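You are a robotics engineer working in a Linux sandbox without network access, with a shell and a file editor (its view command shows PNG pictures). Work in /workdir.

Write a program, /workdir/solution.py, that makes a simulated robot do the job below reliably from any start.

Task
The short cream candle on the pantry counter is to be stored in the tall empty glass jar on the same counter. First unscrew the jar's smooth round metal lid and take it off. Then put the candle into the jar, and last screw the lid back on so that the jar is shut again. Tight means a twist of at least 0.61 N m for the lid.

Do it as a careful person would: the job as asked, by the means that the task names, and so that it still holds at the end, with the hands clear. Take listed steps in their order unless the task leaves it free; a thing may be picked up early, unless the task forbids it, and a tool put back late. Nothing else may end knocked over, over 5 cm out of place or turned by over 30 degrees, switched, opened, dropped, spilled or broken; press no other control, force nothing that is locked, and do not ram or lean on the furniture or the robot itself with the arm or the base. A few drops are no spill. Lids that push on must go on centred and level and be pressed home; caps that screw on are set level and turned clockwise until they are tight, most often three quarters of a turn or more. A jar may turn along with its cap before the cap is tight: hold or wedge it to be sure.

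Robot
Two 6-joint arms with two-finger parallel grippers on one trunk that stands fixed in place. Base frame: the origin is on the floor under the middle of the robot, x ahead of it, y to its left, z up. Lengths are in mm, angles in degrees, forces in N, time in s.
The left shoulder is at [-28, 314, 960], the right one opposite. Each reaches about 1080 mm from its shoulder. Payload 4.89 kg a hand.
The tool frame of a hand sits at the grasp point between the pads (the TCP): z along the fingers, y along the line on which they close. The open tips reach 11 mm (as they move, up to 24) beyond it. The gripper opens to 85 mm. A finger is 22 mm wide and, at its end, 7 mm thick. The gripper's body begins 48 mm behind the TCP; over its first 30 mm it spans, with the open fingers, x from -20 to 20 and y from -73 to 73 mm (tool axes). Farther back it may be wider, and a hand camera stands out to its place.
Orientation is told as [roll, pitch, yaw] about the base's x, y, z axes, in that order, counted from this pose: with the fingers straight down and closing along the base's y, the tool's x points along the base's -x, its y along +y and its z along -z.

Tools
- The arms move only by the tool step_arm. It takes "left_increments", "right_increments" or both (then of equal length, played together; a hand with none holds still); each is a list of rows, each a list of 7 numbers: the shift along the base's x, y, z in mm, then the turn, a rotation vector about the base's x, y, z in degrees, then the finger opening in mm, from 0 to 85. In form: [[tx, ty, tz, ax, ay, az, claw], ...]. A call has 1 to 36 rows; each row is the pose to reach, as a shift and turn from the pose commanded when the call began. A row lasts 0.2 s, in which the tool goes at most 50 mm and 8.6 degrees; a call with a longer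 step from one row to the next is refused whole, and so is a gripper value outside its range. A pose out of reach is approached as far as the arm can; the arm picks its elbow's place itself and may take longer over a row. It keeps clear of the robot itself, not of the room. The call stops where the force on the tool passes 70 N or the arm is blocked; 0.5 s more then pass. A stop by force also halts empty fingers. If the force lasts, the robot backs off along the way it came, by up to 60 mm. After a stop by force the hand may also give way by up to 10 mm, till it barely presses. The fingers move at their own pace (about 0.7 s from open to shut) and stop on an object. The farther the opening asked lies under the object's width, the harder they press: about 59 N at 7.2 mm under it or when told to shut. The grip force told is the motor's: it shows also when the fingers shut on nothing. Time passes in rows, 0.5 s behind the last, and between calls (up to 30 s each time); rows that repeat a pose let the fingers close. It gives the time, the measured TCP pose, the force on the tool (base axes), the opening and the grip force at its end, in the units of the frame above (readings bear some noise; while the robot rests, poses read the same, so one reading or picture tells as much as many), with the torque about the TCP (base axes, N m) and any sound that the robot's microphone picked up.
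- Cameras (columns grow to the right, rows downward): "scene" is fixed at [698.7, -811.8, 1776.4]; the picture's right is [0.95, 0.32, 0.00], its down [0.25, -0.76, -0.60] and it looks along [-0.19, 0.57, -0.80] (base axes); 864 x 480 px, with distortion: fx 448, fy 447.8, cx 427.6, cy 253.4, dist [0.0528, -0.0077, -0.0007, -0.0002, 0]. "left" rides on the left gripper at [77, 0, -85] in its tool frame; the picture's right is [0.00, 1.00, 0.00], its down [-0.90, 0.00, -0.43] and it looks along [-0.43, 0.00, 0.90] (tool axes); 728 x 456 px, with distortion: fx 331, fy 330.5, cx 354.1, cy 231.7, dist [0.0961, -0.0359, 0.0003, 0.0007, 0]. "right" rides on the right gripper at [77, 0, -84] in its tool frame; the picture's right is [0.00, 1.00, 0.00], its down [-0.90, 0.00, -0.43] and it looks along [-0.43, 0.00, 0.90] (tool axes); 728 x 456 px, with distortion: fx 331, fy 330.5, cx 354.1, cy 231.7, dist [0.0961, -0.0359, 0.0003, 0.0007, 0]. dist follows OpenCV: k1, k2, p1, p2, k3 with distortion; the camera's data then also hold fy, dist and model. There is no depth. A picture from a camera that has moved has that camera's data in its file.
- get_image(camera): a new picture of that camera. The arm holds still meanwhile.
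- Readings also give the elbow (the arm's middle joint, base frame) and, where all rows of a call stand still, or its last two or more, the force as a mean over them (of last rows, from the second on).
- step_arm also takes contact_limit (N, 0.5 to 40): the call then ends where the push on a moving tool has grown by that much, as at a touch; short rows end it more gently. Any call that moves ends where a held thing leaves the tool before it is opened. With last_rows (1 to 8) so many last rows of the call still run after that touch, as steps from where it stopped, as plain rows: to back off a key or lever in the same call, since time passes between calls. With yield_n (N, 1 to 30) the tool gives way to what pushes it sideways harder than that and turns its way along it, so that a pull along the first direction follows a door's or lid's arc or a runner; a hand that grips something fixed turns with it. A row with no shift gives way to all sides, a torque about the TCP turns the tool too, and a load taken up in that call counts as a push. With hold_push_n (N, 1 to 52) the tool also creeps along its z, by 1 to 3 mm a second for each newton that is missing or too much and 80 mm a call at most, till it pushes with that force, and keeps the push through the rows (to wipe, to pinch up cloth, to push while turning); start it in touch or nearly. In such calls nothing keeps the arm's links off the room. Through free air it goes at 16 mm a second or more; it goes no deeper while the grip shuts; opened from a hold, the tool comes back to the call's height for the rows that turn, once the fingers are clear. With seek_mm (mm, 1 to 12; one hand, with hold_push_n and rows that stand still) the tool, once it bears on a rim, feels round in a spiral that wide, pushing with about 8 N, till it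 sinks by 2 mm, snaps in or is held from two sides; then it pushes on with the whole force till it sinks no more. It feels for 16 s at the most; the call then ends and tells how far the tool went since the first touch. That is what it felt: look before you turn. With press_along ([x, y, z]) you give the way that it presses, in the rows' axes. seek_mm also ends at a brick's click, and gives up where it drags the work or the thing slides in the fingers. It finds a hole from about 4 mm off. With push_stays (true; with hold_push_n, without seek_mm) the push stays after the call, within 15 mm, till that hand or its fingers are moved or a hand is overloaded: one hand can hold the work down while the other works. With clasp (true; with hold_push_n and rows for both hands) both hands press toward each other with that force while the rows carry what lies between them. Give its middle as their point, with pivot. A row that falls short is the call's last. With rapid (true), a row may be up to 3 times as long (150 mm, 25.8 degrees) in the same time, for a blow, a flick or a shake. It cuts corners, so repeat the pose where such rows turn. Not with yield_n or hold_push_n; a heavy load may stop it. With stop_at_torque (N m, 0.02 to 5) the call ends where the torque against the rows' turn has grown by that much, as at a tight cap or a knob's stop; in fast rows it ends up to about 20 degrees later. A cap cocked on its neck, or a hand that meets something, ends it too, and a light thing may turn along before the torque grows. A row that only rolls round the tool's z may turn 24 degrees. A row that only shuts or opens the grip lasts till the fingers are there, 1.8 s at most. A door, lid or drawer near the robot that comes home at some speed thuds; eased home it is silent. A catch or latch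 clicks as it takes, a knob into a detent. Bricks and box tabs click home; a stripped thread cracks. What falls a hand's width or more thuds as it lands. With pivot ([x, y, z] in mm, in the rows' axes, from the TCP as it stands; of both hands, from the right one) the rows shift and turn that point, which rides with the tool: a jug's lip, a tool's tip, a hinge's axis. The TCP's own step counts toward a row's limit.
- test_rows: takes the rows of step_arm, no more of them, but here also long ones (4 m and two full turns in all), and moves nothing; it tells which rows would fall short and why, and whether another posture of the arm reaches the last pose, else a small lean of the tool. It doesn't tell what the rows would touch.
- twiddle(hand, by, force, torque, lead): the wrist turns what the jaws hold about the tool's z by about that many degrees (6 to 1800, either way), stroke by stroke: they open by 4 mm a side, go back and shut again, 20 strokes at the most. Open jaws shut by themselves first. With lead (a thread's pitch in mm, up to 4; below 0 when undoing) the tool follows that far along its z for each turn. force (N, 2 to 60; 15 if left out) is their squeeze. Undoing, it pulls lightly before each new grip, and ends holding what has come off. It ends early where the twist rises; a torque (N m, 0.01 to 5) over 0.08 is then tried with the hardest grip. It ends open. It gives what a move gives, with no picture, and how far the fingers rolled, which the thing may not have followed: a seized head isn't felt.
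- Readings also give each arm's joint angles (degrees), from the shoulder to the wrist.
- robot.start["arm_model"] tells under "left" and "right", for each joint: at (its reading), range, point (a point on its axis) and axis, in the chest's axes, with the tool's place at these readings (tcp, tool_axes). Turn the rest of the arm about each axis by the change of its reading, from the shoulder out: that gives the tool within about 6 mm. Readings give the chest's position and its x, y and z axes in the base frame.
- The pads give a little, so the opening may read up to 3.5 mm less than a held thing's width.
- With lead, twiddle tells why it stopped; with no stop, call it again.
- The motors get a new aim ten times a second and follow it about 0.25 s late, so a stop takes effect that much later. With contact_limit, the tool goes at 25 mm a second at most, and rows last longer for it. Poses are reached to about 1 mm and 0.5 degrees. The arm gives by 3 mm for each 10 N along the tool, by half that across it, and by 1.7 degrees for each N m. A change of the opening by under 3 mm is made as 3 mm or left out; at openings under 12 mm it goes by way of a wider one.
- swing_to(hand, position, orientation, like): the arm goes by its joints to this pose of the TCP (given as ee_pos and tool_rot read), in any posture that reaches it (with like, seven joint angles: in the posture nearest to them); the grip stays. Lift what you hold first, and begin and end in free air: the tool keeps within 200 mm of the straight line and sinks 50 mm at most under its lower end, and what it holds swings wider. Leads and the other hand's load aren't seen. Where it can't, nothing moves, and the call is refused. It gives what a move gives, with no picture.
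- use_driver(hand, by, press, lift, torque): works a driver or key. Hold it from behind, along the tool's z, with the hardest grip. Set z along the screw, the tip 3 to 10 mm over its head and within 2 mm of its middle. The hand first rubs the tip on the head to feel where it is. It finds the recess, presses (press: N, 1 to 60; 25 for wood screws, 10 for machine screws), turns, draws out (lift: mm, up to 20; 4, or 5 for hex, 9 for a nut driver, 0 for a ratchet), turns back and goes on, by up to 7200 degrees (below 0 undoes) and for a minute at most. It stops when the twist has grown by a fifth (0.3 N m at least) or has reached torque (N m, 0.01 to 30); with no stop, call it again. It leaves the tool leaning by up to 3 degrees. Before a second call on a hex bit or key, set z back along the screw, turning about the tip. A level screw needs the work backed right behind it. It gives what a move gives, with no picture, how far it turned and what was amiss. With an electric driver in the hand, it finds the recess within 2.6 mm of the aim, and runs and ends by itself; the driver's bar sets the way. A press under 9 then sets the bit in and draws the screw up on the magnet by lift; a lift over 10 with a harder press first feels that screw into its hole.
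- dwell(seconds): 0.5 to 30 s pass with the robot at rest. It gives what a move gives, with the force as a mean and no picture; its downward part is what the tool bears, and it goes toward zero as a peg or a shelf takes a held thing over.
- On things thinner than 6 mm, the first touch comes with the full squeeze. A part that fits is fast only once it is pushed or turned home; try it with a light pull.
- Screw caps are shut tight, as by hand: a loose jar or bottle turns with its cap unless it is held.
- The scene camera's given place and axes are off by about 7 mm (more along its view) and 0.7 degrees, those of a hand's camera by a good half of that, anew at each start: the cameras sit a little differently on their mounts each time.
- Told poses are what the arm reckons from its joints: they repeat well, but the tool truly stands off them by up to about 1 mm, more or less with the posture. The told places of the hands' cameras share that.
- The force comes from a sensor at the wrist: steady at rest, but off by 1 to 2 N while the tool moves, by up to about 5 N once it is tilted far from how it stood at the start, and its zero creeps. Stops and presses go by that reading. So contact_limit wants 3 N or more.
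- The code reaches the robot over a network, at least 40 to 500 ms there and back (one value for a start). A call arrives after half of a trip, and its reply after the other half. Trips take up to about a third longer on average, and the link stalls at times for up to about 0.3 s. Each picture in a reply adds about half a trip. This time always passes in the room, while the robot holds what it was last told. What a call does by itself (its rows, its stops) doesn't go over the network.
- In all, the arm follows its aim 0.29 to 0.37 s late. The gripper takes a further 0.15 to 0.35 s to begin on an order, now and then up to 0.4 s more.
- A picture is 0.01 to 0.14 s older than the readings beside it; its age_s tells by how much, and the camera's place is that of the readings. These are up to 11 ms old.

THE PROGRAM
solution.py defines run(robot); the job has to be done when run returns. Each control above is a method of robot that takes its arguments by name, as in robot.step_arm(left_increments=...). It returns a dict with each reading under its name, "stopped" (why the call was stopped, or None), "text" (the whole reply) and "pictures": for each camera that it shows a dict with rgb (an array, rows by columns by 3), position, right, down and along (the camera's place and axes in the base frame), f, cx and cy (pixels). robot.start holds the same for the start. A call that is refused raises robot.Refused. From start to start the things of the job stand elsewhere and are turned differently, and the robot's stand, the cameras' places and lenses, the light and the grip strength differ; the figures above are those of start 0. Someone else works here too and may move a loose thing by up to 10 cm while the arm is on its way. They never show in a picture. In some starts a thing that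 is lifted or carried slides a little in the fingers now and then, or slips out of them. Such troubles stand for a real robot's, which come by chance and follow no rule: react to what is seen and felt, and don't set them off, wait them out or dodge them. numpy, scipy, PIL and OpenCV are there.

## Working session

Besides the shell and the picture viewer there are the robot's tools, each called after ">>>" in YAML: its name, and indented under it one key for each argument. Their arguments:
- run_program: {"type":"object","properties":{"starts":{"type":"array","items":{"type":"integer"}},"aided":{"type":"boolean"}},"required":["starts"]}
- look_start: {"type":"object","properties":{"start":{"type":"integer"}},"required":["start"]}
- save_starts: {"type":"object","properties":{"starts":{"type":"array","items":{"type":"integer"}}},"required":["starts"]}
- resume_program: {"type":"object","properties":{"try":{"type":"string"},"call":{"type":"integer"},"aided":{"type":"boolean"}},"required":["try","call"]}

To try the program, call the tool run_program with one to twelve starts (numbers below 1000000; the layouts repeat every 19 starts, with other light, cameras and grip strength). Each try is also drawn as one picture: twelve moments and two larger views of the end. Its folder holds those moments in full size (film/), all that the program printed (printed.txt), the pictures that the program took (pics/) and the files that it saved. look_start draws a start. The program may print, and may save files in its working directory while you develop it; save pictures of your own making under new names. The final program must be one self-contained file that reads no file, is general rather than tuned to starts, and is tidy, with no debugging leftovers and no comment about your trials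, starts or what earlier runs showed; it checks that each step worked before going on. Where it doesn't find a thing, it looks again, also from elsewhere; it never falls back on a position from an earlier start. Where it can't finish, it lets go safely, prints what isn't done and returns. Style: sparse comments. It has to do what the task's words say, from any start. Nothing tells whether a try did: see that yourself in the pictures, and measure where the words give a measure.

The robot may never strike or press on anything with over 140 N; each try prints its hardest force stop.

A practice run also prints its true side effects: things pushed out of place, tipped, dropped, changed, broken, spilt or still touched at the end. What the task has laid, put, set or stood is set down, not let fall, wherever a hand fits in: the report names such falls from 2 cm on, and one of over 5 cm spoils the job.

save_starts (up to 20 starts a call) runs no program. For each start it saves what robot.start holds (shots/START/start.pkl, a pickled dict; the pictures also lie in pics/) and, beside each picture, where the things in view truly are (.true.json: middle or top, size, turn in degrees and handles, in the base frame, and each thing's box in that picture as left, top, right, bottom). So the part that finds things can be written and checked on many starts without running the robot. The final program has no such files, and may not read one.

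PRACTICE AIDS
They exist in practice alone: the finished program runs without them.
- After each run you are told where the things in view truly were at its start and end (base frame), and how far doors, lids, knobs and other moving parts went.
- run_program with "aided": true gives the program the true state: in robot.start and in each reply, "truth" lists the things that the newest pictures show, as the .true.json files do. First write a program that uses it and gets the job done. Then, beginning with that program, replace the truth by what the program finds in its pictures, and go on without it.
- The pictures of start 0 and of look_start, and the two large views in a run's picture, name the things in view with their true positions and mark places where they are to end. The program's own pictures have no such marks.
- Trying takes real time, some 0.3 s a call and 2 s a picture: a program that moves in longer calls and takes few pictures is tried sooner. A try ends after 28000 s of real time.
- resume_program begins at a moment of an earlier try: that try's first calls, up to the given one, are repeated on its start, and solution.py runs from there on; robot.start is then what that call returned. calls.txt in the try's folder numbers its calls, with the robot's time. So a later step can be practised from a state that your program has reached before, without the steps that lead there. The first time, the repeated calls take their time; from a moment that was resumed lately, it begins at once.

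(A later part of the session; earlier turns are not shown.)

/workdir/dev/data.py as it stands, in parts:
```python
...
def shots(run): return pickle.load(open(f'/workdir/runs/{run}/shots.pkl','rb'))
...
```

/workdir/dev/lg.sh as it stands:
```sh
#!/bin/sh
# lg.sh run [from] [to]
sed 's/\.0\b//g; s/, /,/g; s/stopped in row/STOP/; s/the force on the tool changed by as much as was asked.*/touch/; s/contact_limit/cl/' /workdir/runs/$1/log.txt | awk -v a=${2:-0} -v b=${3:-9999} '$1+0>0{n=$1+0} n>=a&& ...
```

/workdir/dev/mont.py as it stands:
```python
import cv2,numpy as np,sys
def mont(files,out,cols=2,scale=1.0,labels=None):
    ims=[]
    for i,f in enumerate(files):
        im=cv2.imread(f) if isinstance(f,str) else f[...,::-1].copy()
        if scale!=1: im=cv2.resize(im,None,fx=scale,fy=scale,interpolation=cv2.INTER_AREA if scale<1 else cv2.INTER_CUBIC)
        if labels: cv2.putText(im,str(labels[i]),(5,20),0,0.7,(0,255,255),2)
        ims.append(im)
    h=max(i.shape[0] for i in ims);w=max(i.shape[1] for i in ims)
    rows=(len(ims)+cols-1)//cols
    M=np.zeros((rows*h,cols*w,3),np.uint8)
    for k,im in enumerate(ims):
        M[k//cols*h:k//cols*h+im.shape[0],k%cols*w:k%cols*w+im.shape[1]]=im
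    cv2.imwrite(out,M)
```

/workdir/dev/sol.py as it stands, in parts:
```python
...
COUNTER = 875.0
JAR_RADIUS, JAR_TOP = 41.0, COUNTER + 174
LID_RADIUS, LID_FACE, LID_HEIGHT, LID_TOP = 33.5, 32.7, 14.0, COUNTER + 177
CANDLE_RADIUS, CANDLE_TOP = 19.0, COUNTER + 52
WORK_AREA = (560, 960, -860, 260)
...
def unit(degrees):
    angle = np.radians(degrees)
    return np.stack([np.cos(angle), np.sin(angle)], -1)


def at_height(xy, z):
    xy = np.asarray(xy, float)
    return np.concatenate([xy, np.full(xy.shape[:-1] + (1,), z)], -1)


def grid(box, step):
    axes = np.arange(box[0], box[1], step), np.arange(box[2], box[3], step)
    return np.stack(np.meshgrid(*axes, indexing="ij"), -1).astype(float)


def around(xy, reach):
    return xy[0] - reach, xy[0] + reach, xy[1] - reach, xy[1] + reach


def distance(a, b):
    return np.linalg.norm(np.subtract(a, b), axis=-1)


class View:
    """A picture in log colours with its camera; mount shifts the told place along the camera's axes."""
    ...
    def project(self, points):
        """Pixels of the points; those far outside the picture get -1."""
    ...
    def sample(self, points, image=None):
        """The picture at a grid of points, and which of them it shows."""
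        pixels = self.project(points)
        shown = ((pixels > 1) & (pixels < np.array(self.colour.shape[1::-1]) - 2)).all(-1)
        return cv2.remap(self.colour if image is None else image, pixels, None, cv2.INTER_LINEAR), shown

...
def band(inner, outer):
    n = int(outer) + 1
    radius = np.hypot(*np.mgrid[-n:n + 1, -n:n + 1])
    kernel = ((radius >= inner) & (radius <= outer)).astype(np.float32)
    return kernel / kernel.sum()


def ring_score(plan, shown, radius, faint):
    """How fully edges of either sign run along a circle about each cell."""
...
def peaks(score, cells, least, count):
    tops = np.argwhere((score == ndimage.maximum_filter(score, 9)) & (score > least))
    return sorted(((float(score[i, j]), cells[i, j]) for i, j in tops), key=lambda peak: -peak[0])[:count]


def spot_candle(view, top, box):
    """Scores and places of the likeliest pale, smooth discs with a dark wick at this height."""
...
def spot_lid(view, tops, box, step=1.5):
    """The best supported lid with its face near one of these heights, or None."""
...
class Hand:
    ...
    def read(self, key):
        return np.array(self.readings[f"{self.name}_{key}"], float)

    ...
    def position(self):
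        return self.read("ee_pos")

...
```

View /tmp/m.png

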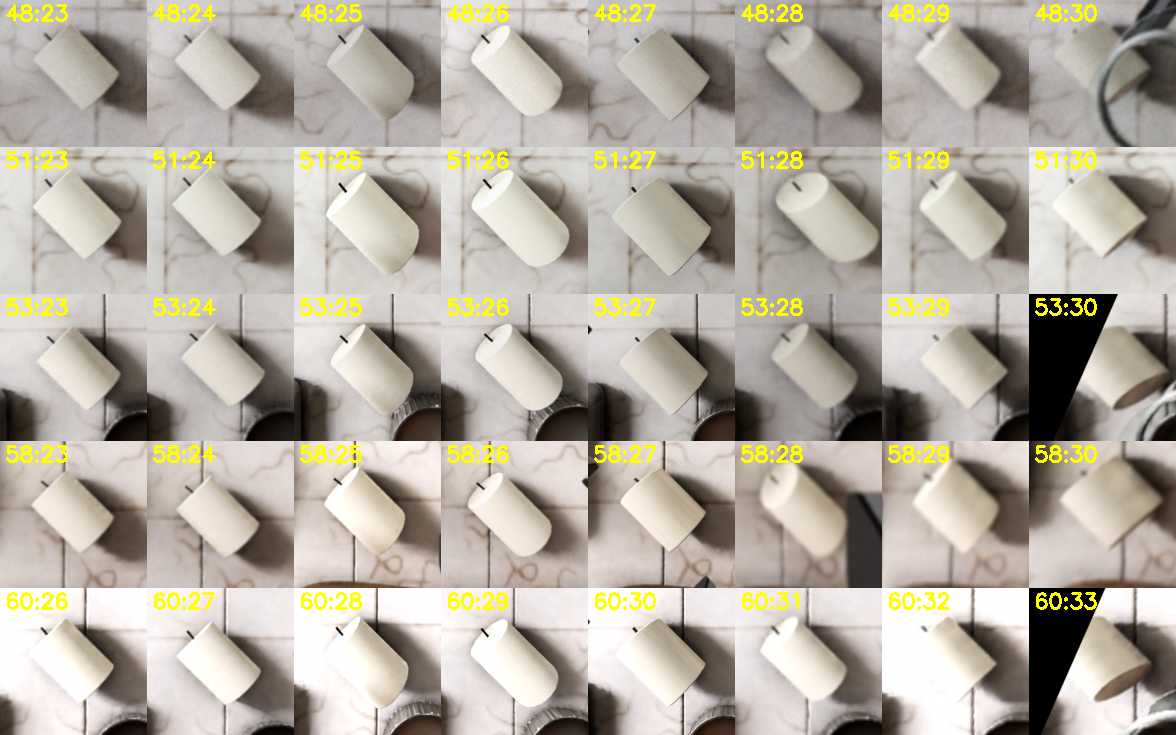

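```bash
cd /workdir/dev && cat > t8.py <<'E'
import pickle,glob,re,numpy as np,cv2,sys
from sol import *
def load(pats):
    for p in pats:
        for d in sorted(glob.glob('/workdir/runs/'+p)):
            m=re.findall(r'fit_mount \((\[.*?\])',open(d+'/log.txt').read())
            mount=np.array(eval(m[0])) if m else np.zeros(3)
            for i,s in enumerate(pickle.load(open(d+'/shots.pkl','rb'))):
                if i>=12: yield d[-11:],i,s,View(s['pic'],mount)
if __name__=='__main__':
  for r,i,s,v in load(['021_start48','021_start51','021_start53','021_start58','021_start60','019_start54','018_start48']):
    t=s['truth']['lid']
    if t['centre'][2]>890: continue
    c=np.array(t['centre'][:2]); px=v.project(np.array([*c,889.]))
    if not(20<px[0]<700 and 20<px[1]<400): continue
    cells=grid(WORK_AREA,1.5)
    ring=ring_score(*v.sample(at_height(cells,889)),33/1.5,0.03)
    P=peaks(ring,cells,0.2,6)
    good=[(round(a,2),round(distance(x,c),1)) for a,x in P if distance(x,c)<10][:1]
    bad=[(round(a,2),x.round().tolist()) for a,x in P if distance(x,c)>=10][:1]
    l=spot_lid(v,(889,),around(c,60))
    print(r[4:],i,t['tilt'],'d%.0f'%distance(v.position,[*c,889]),good,bad,l and '%.1f z%.1f lean%.1f s%.0f'%(distance(l.centre[:2],c),l.centre[2],l.lean,l.score))
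E
python t8.py | sed 's/np.float64//g' | awk 'NR%1==0' | cut -c1-110 | head -90
```

```text
start48 13 180 d285 [(0.86, (2.0))] [(0.82, [716.0, -371.0])] None
start48 14 180 d284 [(0.85, (3.2))] [(0.83, [718.0, -370.0])] None
start48 15 180 d281 [(0.88, (2.0))] [(0.79, [720.0, -374.0])] None
start48 16 180 d141 [(0.94, (1.6))] [(0.74, [712.0, -376.0])] 3.1 z882.2 lean3.0 s42
start48 17 180 d139 [(0.97, (2.5))] [(0.48, [821.0, -449.0])] 1.4 z889.0 lean4.5 s39
start48 18 180 d144 [(0.84, (1.6))] [(0.67, [716.0, -368.0])] None
start48 19 180 d323 [(0.81, (3.2))] [(0.79, [714.0, -366.0])] None
start48 22 180 d319 [(0.78, (3.2))] [(0.82, [713.0, -366.0])] None
start48 23 180 d325 [(0.83, (3.0))] [(0.81, [714.0, -365.0])] None
start48 25 180 d211 [(0.86, (1.6))] [(0.67, [706.0, -377.0])] None
start48 26 180 d175 [] [(0.62, [713.0, -364.0])] None
start48 27 180 d242 [(0.46, (3.2))] [(0.6, [714.0, -358.0])] None
start48 28 180 d468 [(0.95, (2.5))] [(0.62, [764.0, -677.0])] None
start48 29 180 d468 [(0.77, (5.1))] [(0.82, [713.0, -368.0])] None
start48 30 180 d593 [(0.82, (4.5))] [(0.78, [712.0, -359.0])] None
start51 13 180 d276 [(0.81, (1.4))] [(0.83, [690.0, -354.0])] None
start51 14 180 d275 [(0.8, (1.4))] [(0.84, [692.0, -353.0])] 1.6 z880.3 lean7.0 s52
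start51 15 180 d272 [(0.86, (6.1))] [(0.38, [578.0, -374.0])] None
start51 16 180 d132 [(0.91, (0.7))] [(0.75, [686.0, -359.0])] 1.0 z886.6 lean1.9 s37
start51 17 180 d130 [(0.97, (1.1))] [(0.37, [779.0, -344.0])] 1.8 z885.4 lean2.3 s51
start51 18 180 d134 [(0.81, (1.4))] [(0.67, [688.0, -356.0])] None
start51 19 180 d303 [(0.87, (2.2))] [(0.84, [690.0, -348.0])] None
start51 20 180 d292 [(0.86, (3.2))] [(0.84, [690.0, -350.0])] None
start51 21 180 d181 [] [(0.73, [689.0, -346.0])] None
start51 22 180 d316 [(0.85, (3.2))] [(0.81, [689.0, -347.0])] None
start51 23 180 d329 [(0.86, (2.2))] [(0.8, [690.0, -344.0])] None
start51 28 180 d458 [(0.94, (0.7))] [(0.58, [767.0, -678.0])] 3.1 z881.3 lean2.9 s63
start51 29 180 d445 [(0.75, (2.7))] [(0.81, [689.0, -350.0])] None
start51 30 180 d567 [(0.81, (5.3))] [(0.79, [688.0, -341.0])] None
start53 13 180 d293 [(0.86, (3.0))] [(0.83, [749.0, -350.0])] None
start53 14 180 d291 [(0.79, (1.8))] [(0.84, [749.0, -350.0])] None
start53 15 180 d288 [(0.85, (1.6))] [(0.82, [752.0, -354.0])] 3.0 z880.5 lean8.1 s51
start53 16 180 d149 [(0.91, (1.6))] [(0.76, [743.0, -359.0])] 4.2 z882.0 lean3.3 s46
start53 17 180 d147 [(0.95, (3.0))] [(0.62, [683.0, -258.0])] 3.8 z884.7 lean2.2 s44
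start53 18 180 d151 [(0.79, (1.6))] [(0.7, [748.0, -352.0])] None
start53 19 180 d354 [(0.71, (3.2))] [(0.69, [676.0, -252.0])] 3.1 z887.8 lean2.1 s53
start53 20 180 d377 [(0.58, (3.9))] [(0.7, [674.0, -254.0])] None
start53 22 180 d324 [(0.91, (3.0))] [(0.77, [748.0, -354.0])] 3.5 z885.9 lean1.8 s52
start53 23 180 d311 [(0.9, (3.0))] [(0.79, [749.0, -353.0])] 2.9 z886.1 lean2.7 s51
start53 24 180 d308 [(0.93, (1.8))] [(0.62, [668.0, -20.0])] 2.6 z882.8 lean3.3 s54
start53 25 180 d216 [(0.7, (3.2))] [(0.48, [730.0, -372.0])] None
start53 26 180 d219 [(0.9, (1.8))] [(0.41, [743.0, -383.0])] None
start53 27 180 d196 [(0.6, (3.0))] [(0.63, [746.0, -354.0])] None
start53 28 180 d491 [(0.93, (4.6))] [(0.78, [746.0, -356.0])] 5.5 z885.7 lean3.5 s54
start53 29 180 d480 [(0.72, (4.6))] [(0.72, [746.0, -347.0])] None
start53 30 180 d597 [(0.76, (9.3))] [(0.62, [746.0, -338.0])] None
start58 13 180 d296 [(0.85, (0.5))] [(0.86, [722.0, -366.0])] 2.3 z880.9 lean5.6 s46
start58 14 180 d296 [(0.82, (1.0))] [(0.87, [724.0, -365.0])] None
start58 15 180 d293 [(0.86, (2.9))] [(0.83, [725.0, -368.0])] 1.7 z880.6 lean7.4 s47
start58 16 180 d151 [(0.94, (1.0))] [(0.77, [718.0, -372.0])] 2.4 z885.6 lean2.8 s40
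start58 17 180 d150 [(0.95, (1.8))] [(0.47, [623.0, -324.0])] 2.8 z884.5 lean2.1 s48
start58 18 180 d155 [(0.82, (0.5))] [(0.75, [720.0, -366.0])] None
start58 24 180 d317 [(0.81, (2.5))] [(0.76, [732.0, -366.0])] None
start58 26 180 d181 [] [(0.54, [731.0, -372.0])] None
start58 27 180 d180 [(0.47, (3.2))] [(0.51, [785.0, -473.0])] None
start58 28 180 d481 [(0.95, (1.8))] [(0.83, [724.0, -370.0])] None
start58 29 180 d479 [(0.75, (1.6))] [(0.79, [719.0, -362.0])] None
start58 30 180 d601 [(0.83, (3.6))] [(0.79, [718.0, -352.0])] None
start60 13 180 d291 [(0.82, (7.6))] [(0.83, [754.0, -344.0])] None
start60 14 180 d290 [(0.8, (3.0))] [(0.83, [755.0, -344.0])] None
start60 15 180 d286 [(0.84, (7.1))] [(0.83, [760.0, -347.0])] None
start60 16 180 d147 [(0.9, (1.0))] [(0.78, [748.0, -352.0])] 5.1 z881.5 lean3.3 s43
start60 17 180 d144 [(0.96, (1.8))] [(0.46, [694.0, -256.0])] 2.4 z886.3 lean2.5 s41
start60 18 180 d150 [(0.77, (0.5))] [(0.69, [752.0, -342.0])] None
start60 19 180 d351 [(0.9, (1.6))] [(0.72, [748.0, -352.0])] 4.4 z881.1 lean3.3 s53
start60 20 180 d350 [(0.91, (1.6))] [(0.72, [746.0, -353.0])] 2.7 z883.6 lean1.0 s53
start60 22 180 d351 [(0.89, (3.0))] [(0.75, [746.0, -352.0])] 1.3 z886.7 lean1.4 s50
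start60 23 180 d331 [(0.94, (0.5))] [(0.52, [779.0, -566.0])] 0.5 z884.7 lean3.1 s54
start60 25 180 d329 [(0.92, (1.6))] [(0.79, [750.0, -350.0])] 1.0 z886.6 lean2.1 s53
start60 26 180 d315 [(0.9, (1.8))] [(0.8, [750.0, -350.0])] 3.3 z880.9 lean2.7 s47
start60 27 180 d309 [(0.93, (2.9))] [(0.62, [695.0, -252.0])] 1.7 z889.7 lean4.6 s47
start60 28 180 d221 [(0.75, (1.8))] [(0.51, [742.0, -372.0])] None
start60 29 180 d222 [(0.91, (1.0))] [(0.52, [746.0, -377.0])] None
start60 30 180 d202 [(0.54, (1.0))] [(0.58, [744.0, -347.0])] None
start60 31 180 d492 [(0.95, (3.0))] [(0.58, [767.0, -680.0])] 1.9 z882.0 lean3.4 s54
start60 32 180 d479 [(0.78, (1.8))] [(0.71, [752.0, -342.0])] None
start60 33 180 d592 [(0.81, (4.5))] [(0.62, [750.0, -336.0])] None
start54 13 0 d342 [(0.98, (3.2))] [(0.54, [774.0, -618.0])] 1.3 z889.9 lean0.7 s84
start54 14 0 d330 [(0.98, (3.2))] [(0.52, [750.0, -680.0])] 1.7 z889.8 lean0.5 s84
start54 16 0 d379 [(0.73, (1.1))] [(0.51, [671.0, -66.0])] 2.0 z890.1 lean5.1 s49
start54 17 0 d291 [(0.94, (1.1))] [(0.42, [662.0, -83.0])] 1.3 z888.7 lean1.2 s79
start54 18 0 d291 [(0.94, (1.1))] [(0.41, [662.0, -83.0])] 1.3 z888.7 lean1.1 s79
start54 19 0 d135 [(0.96, (0.7))] [(0.35, [786.0, -248.0])] 0.7 z888.7 lean0.5 s83
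start54 22 180 d328 [(0.76, (4.0))] [(0.81, [629.0, -436.0])] None
start54 23 180 d435 [(0.82, (0.7))] [(0.54, [774.0, -610.0])] 3.4 z882.3 lean4.3 s56
start54 24 180 d290 [(0.83, (0.7))] [(0.5, [773.0, -683.0])] 3.1 z884.3 lean3.2 s48
start54 25 180 d290 [(0.86, (0.7))] [(0.49, [773.0, -683.0])] None
start54 26 180 d434 [(0.83, (1.1))] [(0.8, [629.0, -448.0])] 4.1 z880.2 lean6.5 s56
start54 27 180 d474 [(0.89, (4.0))] [(0.77, [624.0, -436.0])] None
start48 13 0 d323 [(0.73, (5.1))] [(0.57, [742.0, -347.0])] 2.2 z882.6 lean1.3 s66
```

```bash
cd /workdir/dev && grep -h -A1 "PIC.*line_up" ../runs/01[89]_*/log.txt | grep "spot_lid" | sed 's/.*score //; s/..$//' | sort -n | tr '\n' ' '; echo; cat > t9.py <<'E'
from t8 import *
def spot_open_lid(view, box, faint):
    cells = grid(box, 1.5)
    plan, shown = view.sample(at_height(cells, COUNTER + LID_HEIGHT))
    ring = ring_score(plan, shown, LID_FACE / 1.5, faint)
    tint = cv2.filter2D(np.ptp(plan - view.white, axis=-1).astype(np.float32), -1, band(0, 18))
    return peaks(ring * (tint < 0.25), cells, 0.1, 5)
R={f:[] for f in (0.1,0.2,0.3)}
for r,i,s,v in load(['021_start48','021_start51','021_start53','021_start58','021_start60','019_start54']):
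    t=s['truth']['lid']
    if t['tilt']!=180: continue
    c=np.array(t['centre'][:2]); px=v.project(np.array([*c,889.]))
    vis=(40<px[0]<690 and 40<px[1]<300)
    for f in R:
        P=spot_open_lid(v,WORK_AREA,f)
        g=[(a,distance(x,c)) for a,x in P if distance(x,c)<9][:1] or [(0,99)]
        sh=[a for a,x in P if 9<=distance(x,c)<45][:1] or [0]
        b=[(a,x) for a,x in P if distance(x,c)>=45 and distance(x,s['truth']['empty jar']['centre'][:2])>60][:1] or [(0,0)]
        R[f].append((vis,g[0][0],g[0][1],sh[0],b[0][0],distance(v.position,[*c,889])))
for f,a in R.items():
    a=np.array(a,float);V=a[a[:,0]>0]
    print(f,len(V),'good',np.percentile(V[:,1],[0,10,50]).round(2),'err',np.percentile(V[:,2],[50,90,100]).round(1),'hover err',V[V[:,5]<160,2].max().round(1),'shadow wins',(V[:,3]>V[:,1]).sum(),'bad',np.percentile(a[:,4],[50,90,100]).round(2))
E
python t9.py
```

```text
     = spot_lid No 60 65 73 74 76 77 77 78 78 79 79 79 80 81 81 81 81 81 81 81 81 82 82 82 82 82 82 82 83 83 83 83 83 83 84 84 84 85 85 86 
0.1 76 good [0.   0.53 0.77] err [ 1.8  4.8 99. ] hover err 99.0 shadow wins 11 bad [0.34 0.45 0.56]
0.2 76 good [0.   0.45 0.68] err [ 1.8  4.9 99. ] hover err 99.0 shadow wins 7 bad [0.28 0.37 0.5 ]
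0.3 76 good [0.   0.37 0.6 ] err [ 1.8  4.8 99. ] hover err 99.0 shadow wins 5 bad [0.23 0.31 0.45]
```

```bash
cd /workdir/dev && grep -B1 -E "spot_lid (None|.*score (60|65|73))" ../runs/01[89]_*/log.txt | grep -A1 "PIC.*line_up" | cut -c9-150; cat > t9.py <<'E'
from t8 import *
def spot_open_lid(view, box, faint):
    cells = grid(box, 1.5)
    plan, shown = view.sample(at_height(cells, COUNTER + LID_HEIGHT))
    ring = ring_score(plan, shown, LID_FACE / 1.5, faint)
    tint = cv2.filter2D(np.ptp(plan - view.white, axis=-1).astype(np.float32), -1, band(0, 18))
    return peaks(ring * (tint < 0.25), cells, 0.1, 5),tint,cells
ims=[];L=[]
for r,i,s,v in load(['021_start48','021_start51','021_start53','021_start58','021_start60','019_start54']):
    t=s['truth']['lid']
    if t['tilt']!=180: continue
    c=np.array(t['centre'][:2]); px=v.project(np.array([*c,889.]))
    vis=(40<px[0]<690 and 40<px[1]<300)
    P,tint,cells=spot_open_lid(v,WORK_AREA,0.2)
    if vis and (not P or distance(P[0][1],c)>4):
        im,_=v.sample(at_height(grid(around(c,70),1),889),s['pic']['rgb'])
        if P: cv2.circle(im,tuple(int(k) for k in (P[0][1]-c+70)[::-1]),33,(0,255,0),1)
        ims.append(im);L.append(f'{r[-2:]}:{i} {P[0][0] if P else 0:.2f}')
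from mont import mont
mont(ims,'/tmp/m.png',8,1,L)
E
python t9.py
```

```text
018_start48/log.txt-86 PIC 18 take>line_up j[669, -147, 962]/-171.0/0 l[744, -367, 882]/37.0/0 c[669, -146, 905]/17.0/0
018_start48/log.txt:     = spot_lid ([743.4, -366.7, 883.0], 'lean 2.6 score 65')

018_start49/log.txt-91 PIC 18 take>line_up j[754, -309, 962]/-154.0/0 l[839, -419, 882]/102.0/0 c[759, -313, 905]/-93.0/0
018_start49/log.txt:     = spot_lid ([840.0, -419.5, 884.1], 'lean 2.3 score 73')

019_start54/log.txt-112 PIC 24 take>line_up j[663, -71, 962]/-92.0/0 l[624, -459, 882]/174.0/180 c[669, -63, 905]/129.0/0
019_start54/log.txt:     = spot_lid None

019_start61/log.txt-96 PIC 21 take>line_up j[656, 8, 962]/-111.0/0 l[739, -332, 882]/142.0/0 c[657, 7, 905]/95.0/0
019_start61/log.txt:     = spot_lid ([738.7, -332.5, 884.2], 'lean 1.5 score 60')
```

View /tmp/m.png

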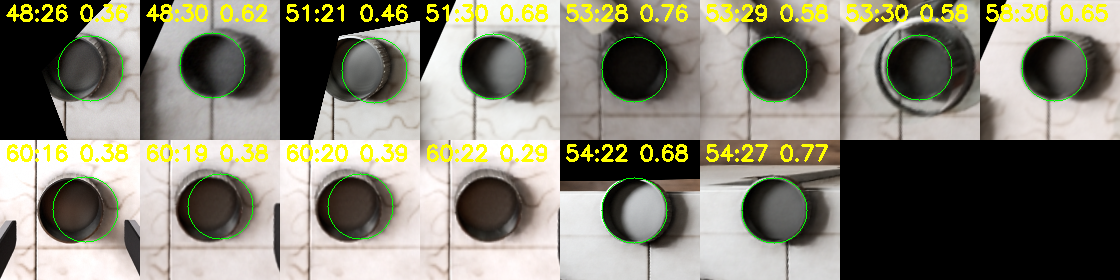

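```bash
cd /workdir/dev && grep -h -A2 "line_up {'contact_limit': 8}" ../runs/01[4-9]_*/log.txt | grep "spot_lid" | sed 's/.*score //; s/..$//' | sort -n | tr '\n' ' '; echo; cat > lying.py <<'E'
from sol import *
CANDLE_HEIGHT = 52.0
def spot_open_lid(view, box):
    cells = grid(box, 1.5)
    plan, shown = view.sample(at_height(cells, COUNTER + LID_HEIGHT))
    tint = cv2.filter2D(np.ptp(plan - view.white, axis=-1).astype(np.float32), -1, band(0, 18))
    return peaks(ring_score(plan, shown, LID_FACE / 1.5, 0.25) * (tint < 0.55), cells, 0.1, 3)

def edge_field(plan, shown, faint):
    """Edges as complex numbers of length up to 1 whose angle is twice their direction."""
    du, dv = np.gradient(cv2.GaussianBlur(plan, (0, 0), 0.9), axis=(0, 1))
    return ((du + 1j * dv) ** 2).sum(-1) * shown / ((du * du + dv * dv).sum(-1) + faint ** 2)

def lying_outline(view, xy, heading):
    """Points along the outline of a lying candle, as it falls on the plane of its axis, and their normals."""
    centre = at_height(xy, COUNTER + CANDLE_RADIUS)
    round_ = CANDLE_RADIUS * unit(np.arange(0, 360, 15)) @ [[*unit(heading + 90), 0], [0, 0, 1]]
    rims = np.vstack([centre + round_ + at_height(unit(heading), 0) * end * CANDLE_HEIGHT / 2 for end in (-1, 1)])
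    rays = rims - view.position
    flat = (view.position + rays * (centre[2] - view.position[2]) / rays[:, 2:])[:, :2] - xy
    hull = cv2.convexHull(flat.astype(np.float32))[:, 0] @ [1, 1j]
    hull = np.append(hull, hull[0])
    way = np.append(0, np.cumsum(abs(np.diff(hull))))
    points = np.interp(np.linspace(0, way[-1], 81), way, hull)
    return (points[1:] + points[:-1]) / 2, np.exp(1j * np.angle(np.diff(points))) * 1j

def spot_lying_candle(view, box):
    axis = COUNTER + CANDLE_RADIUS
    cells = grid(box, 2)
    plan, shown = view.sample(at_height(cells, axis))
    relative = (plan - view.white).astype(np.float32)
    pale = (relative.mean(-1) > -0.9) & (np.ptp(relative, axis=-1) < 0.3) & shown
    cream = np.clip(relative @ np.float32([-0.5, 1.5, -1]), -0.1, 0.2) * pale
    blob = cv2.filter2D(cream, -1, band(0, 8)) - cv2.filter2D(cream, -1, band(18, 24))
    out = []
    for b, xy in peaks(blob * (cv2.filter2D(pale * 1.0, -1, band(0, 8)) > 0.95), cells, 0.01, 4):
        edges = edge_field(*view.sample(at_height(grid(around(xy, 70), 1), axis)), 0.015)
        shifts = np.mgrid[-10:11, -10:11].reshape(2, -1, 1)
        best = []
        for heading in range(0, 180, 4):
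            points, normals = lying_outline(view, xy, heading)
            rows, columns = np.clip(np.rint([points.real, points.imag]).astype(int)[:, None] + shifts + 70, 0, 139)
            fit = (edges[rows, columns] * normals.conj() ** 2).real.mean(-1)
            best.append((fit.max(), xy + shifts[:, fit.argmax(), 0], heading, b))
        out.append(max(best, key=lambda k: k[0]))
    return sorted(out, key=lambda k: -k[0])
E
cat > t10.py <<'E'
from t8 import *
from lying import *
import time
G=[];B=[];U=[];UP=[];OL=[]
t0=time.time();n=0
for r,i,s,v in load(['021_start48','021_start51','021_start53','021_start58','021_start60','019_start54','018_start5[0-6]']):
    t=s['truth']['candle']; c=np.array(t['centre'][:2]); px=v.project(np.array([*c,894.])); n+=1
    vis=(40<px[0]<690 and 40<px[1]<290)
    P=spot_lying_candle(v,WORK_AREA)
    g=[p for p in P if distance(p[1],c)<40]
    B+=[(round(p[0],2),round(p[3],3),r[-2:],i,p[1].round().tolist()) for p in P if distance(p[1],c)>=40]
    if t['tilt']==90 and vis:
        up=[round(a,2) for a,x in spot_candle(v,CANDLE_TOP,around(c,100))][:1]
        print(r[-2:],i,'d%.0f'%distance(v.position,[*c,894]),g and '%.2f e%.1f h%d b%.3f'%(g[0][0],distance(g[0][1],c),g[0][2],g[0][3]),up,end=' | ')
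    elif g: U.append(round(g[0][0],2))
print('\nupright',np.percentile(U,[50,90,100]),'\nbad',sorted(B)[::-1][:12],(time.time()-t0)/n)
E
python t10.py | sed 's/np.float[0-9]*//g'
```

```text
72 77 77 77 78 79 79 80 81 81 82 82 82 82 82 83 83 83 83 83 83 83 84 84 84 84 84 84 85 85 86 
48 22 d284 0.63 e3.6 h44 b0.047 [] | 48 23 d280 0.88 e2.0 h44 b0.045 [] | 48 24 d276 0.39 e12.0 h44 b0.038 [0.17] | 48 25 d157 0.40 e9.4 h48 b0.049 [] | 48 26 d155 0.46 e20.0 h56 b0.042 [0.28] | 48 27 d160 0.78 e1.4 h44 b0.060 [0.16] | 48 28 d506 0.53 e12.8 h48 b0.049 [0.16] | 48 29 d438 0.81 e3.0 h44 b0.056 [0.17] | 48 30 d512 0.39 e23.4 h20 b0.057 [] | 51 22 d274 0.58 e5.0 h44 b0.042 [0.21] | 51 23 d271 0.82 e1.0 h44 b0.041 [] | 51 24 d267 0.87 e1.4 h44 b0.036 [0.22] | 51 25 d148 0.54 e7.8 h48 b0.053 [0.15] | 51 26 d147 0.48 e22.0 h32 b0.042 [0.22] | 51 27 d150 0.81 e0.0 h44 b0.062 [] | 51 28 d526 0.60 e15.6 h48 b0.048 [0.33] | 51 29 d430 0.59 e8.6 h44 b0.054 [0.3] | 51 30 d477 0.63 e3.6 h44 b0.061 [] | 53 22 d290 0.82 e1.0 h44 b0.059 [] | 53 23 d286 0.82 e1.4 h44 b0.057 [] | 53 24 d283 0.64 e2.8 h44 b0.041 [] | 53 25 d165 0.60 e9.9 h44 b0.060 [0.19] | 53 26 d163 0.64 e2.2 h48 b0.043 [0.36] | 53 27 d167 0.77 e1.4 h44 b0.067 [] | 53 28 d451 0.84 e3.6 h48 b0.060 [] | 53 29 d468 0.77 e3.2 h44 b0.067 [] | 58 22 d294 0.84 e1.0 h44 b0.044 [] | 58 23 d292 0.84 e0.0 h44 b0.051 [] | 58 24 d288 0.84 e0.0 h44 b0.038 [] | 58 25 d169 0.42 e12.0 h60 b0.051 [] | 58 26 d166 0.55 e17.1 h48 b0.040 [] | 58 27 d170 0.81 e1.0 h44 b0.070 [] | 58 28 d530 0.50 e14.9 h168 b0.067 [] | 58 29 d533 0.84 e1.0 h44 b0.069 [] | 58 30 d647 0.73 e4.2 h44 b0.074 [] | 60 25 d290 0.75 e1.4 h48 b0.062 [] | 60 26 d286 0.65 e1.0 h44 b0.060 [] | 60 27 d281 0.87 e1.4 h44 b0.047 [] | 60 28 d164 0.44 e4.2 h48 b0.065 [0.17] | 60 29 d162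 0.79 e1.4 h48 b0.051 [0.26] | 60 30 d165 0.69 e2.0 h44 b0.077 [] | 60 31 d450 0.81 e4.1 h48 b0.049 [] | 60 32 d462 0.38 e7.3 h36 b0.062 [] | 
upright [0.485 0.565 0.62 ] 
bad [((0.65), 0.038, '60', 26, [966.0, -530.0]), ((0.64), 0.047, '53', 12, [945.0, -148.0]), ((0.64), 0.038, '60', 23, [968.0, -596.0]), ((0.64), 0.02, '48', 15, [689.0, -114.0]), ((0.63), 0.046, '53', 12, [943.0, -149.0]), ((0.61), 0.046, '48', 26, [645.0, -120.0]), ((0.61), 0.036, '51', 19, [891.0, -7.0]), ((0.61), 0.033, '60', 25, [708.0, -162.0]), ((0.61), 0.031, '55', 14, [648.0, -217.0]), ((0.61), 0.024, '54', 28, [631.0, 218.0]), ((0.61), 0.023, '54', 29, [630.0, 170.0]), ((0.6), 0.048, '54', 27, [964.0, -652.0])] 0.12544509712255225
```

```bash
cd /workdir/dev && python - <<'E'
s=open('lying.py').read()
s=s[:s.index('def spot_lying_candle')]+'''
def fit_lying(view, xy):
    edges = edge_field(*view.sample(at_height(grid(around(xy, 90), 1), COUNTER + CANDLE_RADIUS)), 0.015)
    shifts = np.mgrid[-24:25, -24:25].reshape(2, -1, 1)
    best = []
    for heading in range(0, 180, 4):
        points, normals = lying_outline(view, xy, heading)
        rows, columns = np.clip(np.rint([points.real, points.imag]).astype(int)[:, None] + shifts + 90, 0, 179)
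        fit = (edges[rows, columns] * normals.conj() ** 2).real.mean(-1)
        best.append((fit.max(), xy + shifts[:, fit.argmax(), 0], heading))
    return max(best, key=lambda k: k[0])

def wick(view, xy, heading):
    strip = grid((28, 33, -8, 8.5), 0.5) @ [unit(heading), unit(heading + 90)]
    across = view.sample(at_height(xy + strip, COUNTER + CANDLE_RADIUS))[0].mean((0, 2))
    return (np.minimum(across[:-12], across[12:]) - across[6:-6]).max()

def spot_lying_candle(view, box):
    cells = grid(box, 2)
    plan, shown = view.sample(at_height(cells, COUNTER + CANDLE_RADIUS))
    relative = (plan - view.white).astype(np.float32)
    pale = (relative.mean(-1) > -0.9) & (np.ptp(relative, axis=-1) < 0.3) & shown
    cream = np.clip(relative @ np.float32([-0.5, 1.5, -1]), -0.1, 0.2) * pale
    blob = cv2.filter2D(cream, -1, band(0, 8)) - cv2.filter2D(cream, -1, band(18, 24))
    blob *= cv2.filter2D(pale * 1.0, -1, band(0, 8)) > 0.95
    out = []
    for b, xy in peaks(blob, cells, 0.02, 4):
        f, at, h = fit_lying(view, xy)
        i, j = np.clip(np.rint((at - cells[0, 0]) / 2).astype(int), 0, np.array(blob.shape) - 1)
        out.append((f, at, h, blob[i, j], wick(view, at, h), wick(view, at, h + 180)))
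    return sorted(out, key=lambda k: -k[0])
'''
open('lying.py','w').write(s)
s=open('t10.py').read()
s=s.replace("'%.2f e%.1f h%d b%.3f'%(g[0][0],distance(g[0][1],c),g[0][2],g[0][3]),up,","'%.2f e%.1f h%d b%.3f w%.2f/%.2f'%(g[0][0],distance(g[0][1],c),*g[0][2:]),")
s=s.replace("round(p[3],3),","round(float(p[3]),3),round(float(max(p[4:])),2),").replace("distance(p[1],c)>=40]","distance(p[1],c)>=40 and p[3]>0.02 and distance(p[1],s['truth']['empty jar']['centre'][:2])>55]")
open('t10.py','w').write(s)
E
python t10.py | sed 's/np.float[0-9]*//g'
```

```text
48 22 d284 0.82 e2.0 h44 b0.036 w-0.06/0.56 | 48 23 d280 0.88 e2.0 h44 b0.035 w-0.04/0.66 | 48 24 d276 0.82 e2.0 h44 b0.028 w0.04/0.67 | 48 25 d157 0.71 e3.6 h48 b0.036 w0.02/0.78 | 48 26 d155 0.67 e2.2 h48 b0.027 w-0.01/1.09 | 48 27 d160 0.78 e1.4 h44 b0.050 w-0.05/0.78 | 48 28 d506 0.85 e1.4 h44 b0.039 w-0.00/0.45 | 48 29 d438 0.82 e3.2 h44 b0.043 w-0.05/0.26 | 48 30 d512 0.58 e5.1 h44 b0.051 w-0.07/0.13 | 51 22 d274 0.78 e2.8 h44 b0.030 w-0.02/0.80 | 51 23 d271 0.83 e0.0 h44 b0.029 w0.06/1.03 | 51 24 d267 0.87 e1.4 h44 b0.024 w0.11/0.99 | 51 25 d148 0.73 e3.6 h44 b0.032 w0.02/1.22 | 51 26 d147 0.69 e2.2 h44 b0.023 w-0.00/1.88 | 51 27 d150 0.81 e0.0 h44 b0.052 w0.00/0.80 | 51 28 d526 0.90 e1.0 h44 b0.027 w-0.01/0.78 | 51 29 d430 0.85 e1.4 h44 b0.042 w-0.02/0.57 | 51 30 d477 0.72 e2.2 h44 b0.050 w-0.04/0.22 | 53 22 d290 0.82 e1.0 h44 b0.046 w-0.00/0.93 | 53 23 d286 0.82 e1.4 h44 b0.046 w-0.05/0.90 | 53 24 d283 0.81 e1.0 h44 b0.034 w0.04/1.01 | 53 25 d165 0.71 e2.8 h44 b0.041 w-0.01/0.82 | 53 26 d163 0.87 e1.4 h44 b0.032 w-0.01/1.73 | 53 27 d167 0.77 e1.4 h44 b0.053 w-0.04/1.11 | 53 28 d451 0.84 e3.6 h48 b0.052 w-0.02/0.52 | 53 29 d468 0.77 e3.2 h44 b0.058 w-0.04/0.43 | 58 22 d294 0.84 e1.0 h44 b0.033 w-0.05/0.67 | 58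 23 d292 0.84 e0.0 h44 b0.037 w0.02/0.66 | 58 24 d288 0.84 e0.0 h44 b0.027 w0.02/0.74 | 58 25 d169 0.66 e3.6 h44 b0.039 w-0.01/0.67 | 58 26 d166 0.75 e2.2 h44 b0.028 w-0.01/1.09 | 58 27 d170 0.81 e1.0 h44 b0.058 w-0.04/0.97 | 58 28 d530 0.92 e2.0 h44 b0.040 w-0.02/0.27 | 58 29 d533 0.84 e1.0 h44 b0.055 w-0.03/0.28 | 58 30 d647 0.73 e4.2 h44 b0.064 w-0.01/0.16 | 60 25 d290 0.75 e1.4 h48 b0.050 w-0.08/1.13 | 60 26 d286 0.74 e2.2 h44 b0.039 w-0.02/1.28 | 60 27 d281 0.87 e1.4 h44 b0.039 w-0.01/1.23 | 60 28 d164 0.59 e3.2 h48 b0.039 w-0.02/1.26 | 60 29 d162 0.83 e2.2 h48 b0.035 w-0.03/1.69 | 60 30 d165 0.69 e2.0 h44 b0.058 w-0.05/1.55 | 60 31 d450 0.81 e4.1 h48 b0.042 w-0.02/0.78 | 60 32 d462 0.47 e4.1 h44 b0.043 w-0.11/0.59 | 
upright [0.52 0.61 0.79] 
bad [((0.71), 0.032, 0.03, '54', 23, [976.0, -646.0]), ((0.7), 0.028, 0.01, '54', 14, [974.0, -651.0]), ((0.7), 0.025, 0.01, '54', 14, [974.0, -650.0]), ((0.7), 0.02, 0.01, '51', 17, [971.0, -612.0]), ((0.69), 0.025, 0.01, '54', 22, [976.0, -650.0]), ((0.68), 0.032, -0.01, '54', 26, [976.0, -646.0]), ((0.68), 0.021, 0.07, '53', 15, [632.0, -171.0]), ((0.68), 0.02, 0.03, '60', 14, [971.0, -611.0]), ((0.67), 0.024, 0.03, '60', 23, [980.0, -599.0]), ((0.66), 0.033, 0.01, '48', 28, [975.0, -594.0]), ((0.65), 0.027, -0.02, '51', 22, [982.0, -576.0]), ((0.63), 0.028, 0.01, '60', 31, [975.0, -596.0])] 0.32304663928049915
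```

```bash
cd /workdir/dev && ./lg.sh 019_start54 129 133 330 | grep -v "^ "; for r in 58 59 61; do grep "PIC" ../runs/019_start$r/log.txt | sed 's/.* c\[\([0-9]*\), \(-*[0-9]*\), \([0-9]*\).*/\1,\2,\3/' | uniq | tr '\n' ' '; grep -c seek_mm ../runs/019_start$r/log.txt; done;  ./lg.sh 019_start58 54 90 120 | grep -A1 PIC | grep -v "^--"
```

```text
129 PIC 30 search>views_round_jar j[663,-71,962]/-91/0 l[624,-459,882]/174/180 c[668,-63,905]/129/0
130 R search>survey  t230 [682.2,79.5,1161.1] [-0.2,-0.3,1.4] F [0.4,-0.5,-0.1] Mz 0.02 w 85.1 0  
131 R let_go  t231 [682.3,79.2,1161.3] [-0.1,-0.3,1.3] F [0.5,-0.1,0.1] Mz 0.03 w 85.1 0.1  
132 L let_go>release_jar  t233 [662.6,-71,975.5] [-106.2,89.9,38.6] F [-2.4,-3.1,-0.4] Mz 0.52 w 85.1 0  
133 L let_go>release_jar  t236 [605,-30.6,975.8] [-106.3,89.9,38.5] F [-2.1,-3.4,0.7] Mz 0.53 w 85.1 0.1  
843,-287,901 885,-239,901 701,-173,905 701,-172,905 0
651,-404,901 654,-255,905 653,-255,905 654,-255,905 0
679,-225,901 650,-172,901 657,7,905 656,7,905 1
60 PIC 13 take>search j[700,-172,962]/169/0 l[738,-353,882]/64/0 c[843,-287,901]/154/0
     = spot_candle [(0.66,[842,-287])]
62 PIC 14 take>line_up j[700,-172,962]/169/0 l[738,-353,882]/64/0 c[843,-287,901]/154/0
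     = spot_candle [(0.71,[842,-287])]
66 PIC 15 take>line_up j[700,-172,962]/169/0 l[738,-353,882]/64/0 c[885,-239,901]/162/0
     = spot_candle [(0.26,[885,-239])]
69 PIC 16 take>search j[700,-172,962]/169/0 l[738,-353,882]/64/0 c[885,-239,901]/162/0
     = spot_candle [(0.69,[885,-240])]
75 PIC 17 take>line_up j[700,-172,962]/169/0 l[738,-353,882]/64/0 c[885,-239,901]/162/0
     = spot_candle [(0.73,[883,-241])]
79 PIC 18 take>line_up j[700,-172,962]/169/0 l[738,-353,882]/64/0 c[885,-239,901]/162/0
     = spot_candle [(0.68,[885,-240])]
```

```bash
cd /workdir/dev && cat > t11.py <<'E'
from t8 import *
from mont import mont
ims=[];L=[]
def spot_neck(view,xy,radii):
    cells=grid(around(xy,50),0.5)
    plan,shown=view.sample(at_height(cells,JAR_TOP))
    sc=sum(ring_score(plan,shown,r/0.5,0.03) for r in radii)/len(radii)
    sc*=distance(cells,xy)<14
    return peaks(sc,cells,0,1)[0]
E=[]
for r,i,s,v in load(['018_*','019_*']):
    if 'candle_in_jar' not in s['tag']: continue
    log=open(glob.glob('/workdir/runs/*'+r)[0]+'/log.txt').read()
    m=re.findall(r'check_neck.*\n.*spot_lid \((\[.*?\])',log)
    if not m: continue
    ref=np.array(eval(m[-1]))[:2]
    im,_=v.sample(at_height(grid(around(ref,45),0.5),JAR_TOP),s['pic']['rgb']); ims.append(im);L.append(r[-2:])
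    row=[]
    for rad in ((28,),(29,),(30,),(31,),(32,),(28,31)):
        a,x=spot_neck(v,ref+[3.2,-2.1],rad); row+=[a,distance(x,ref)]
    E.append(row)
E=np.array(E);print(np.median(E,0).round(2));print(E.min(0).round(2));print(E.max(0).round(2))
mont(ims[:14],'/tmp/m.png',7,1,L)
E
python t11.py
```

```text
[0.59 0.89 0.64 1.34 0.61 2.24 0.55 1.61 0.56 2.38 0.55 0.95]
[0.54 0.22 0.57 0.32 0.53 0.32 0.5  0.89 0.49 0.92 0.51 0.32]
[0.8  1.92 0.83 2.83 0.79 3.86 0.75 4.12 0.65 6.58 0.73 2.01]
```

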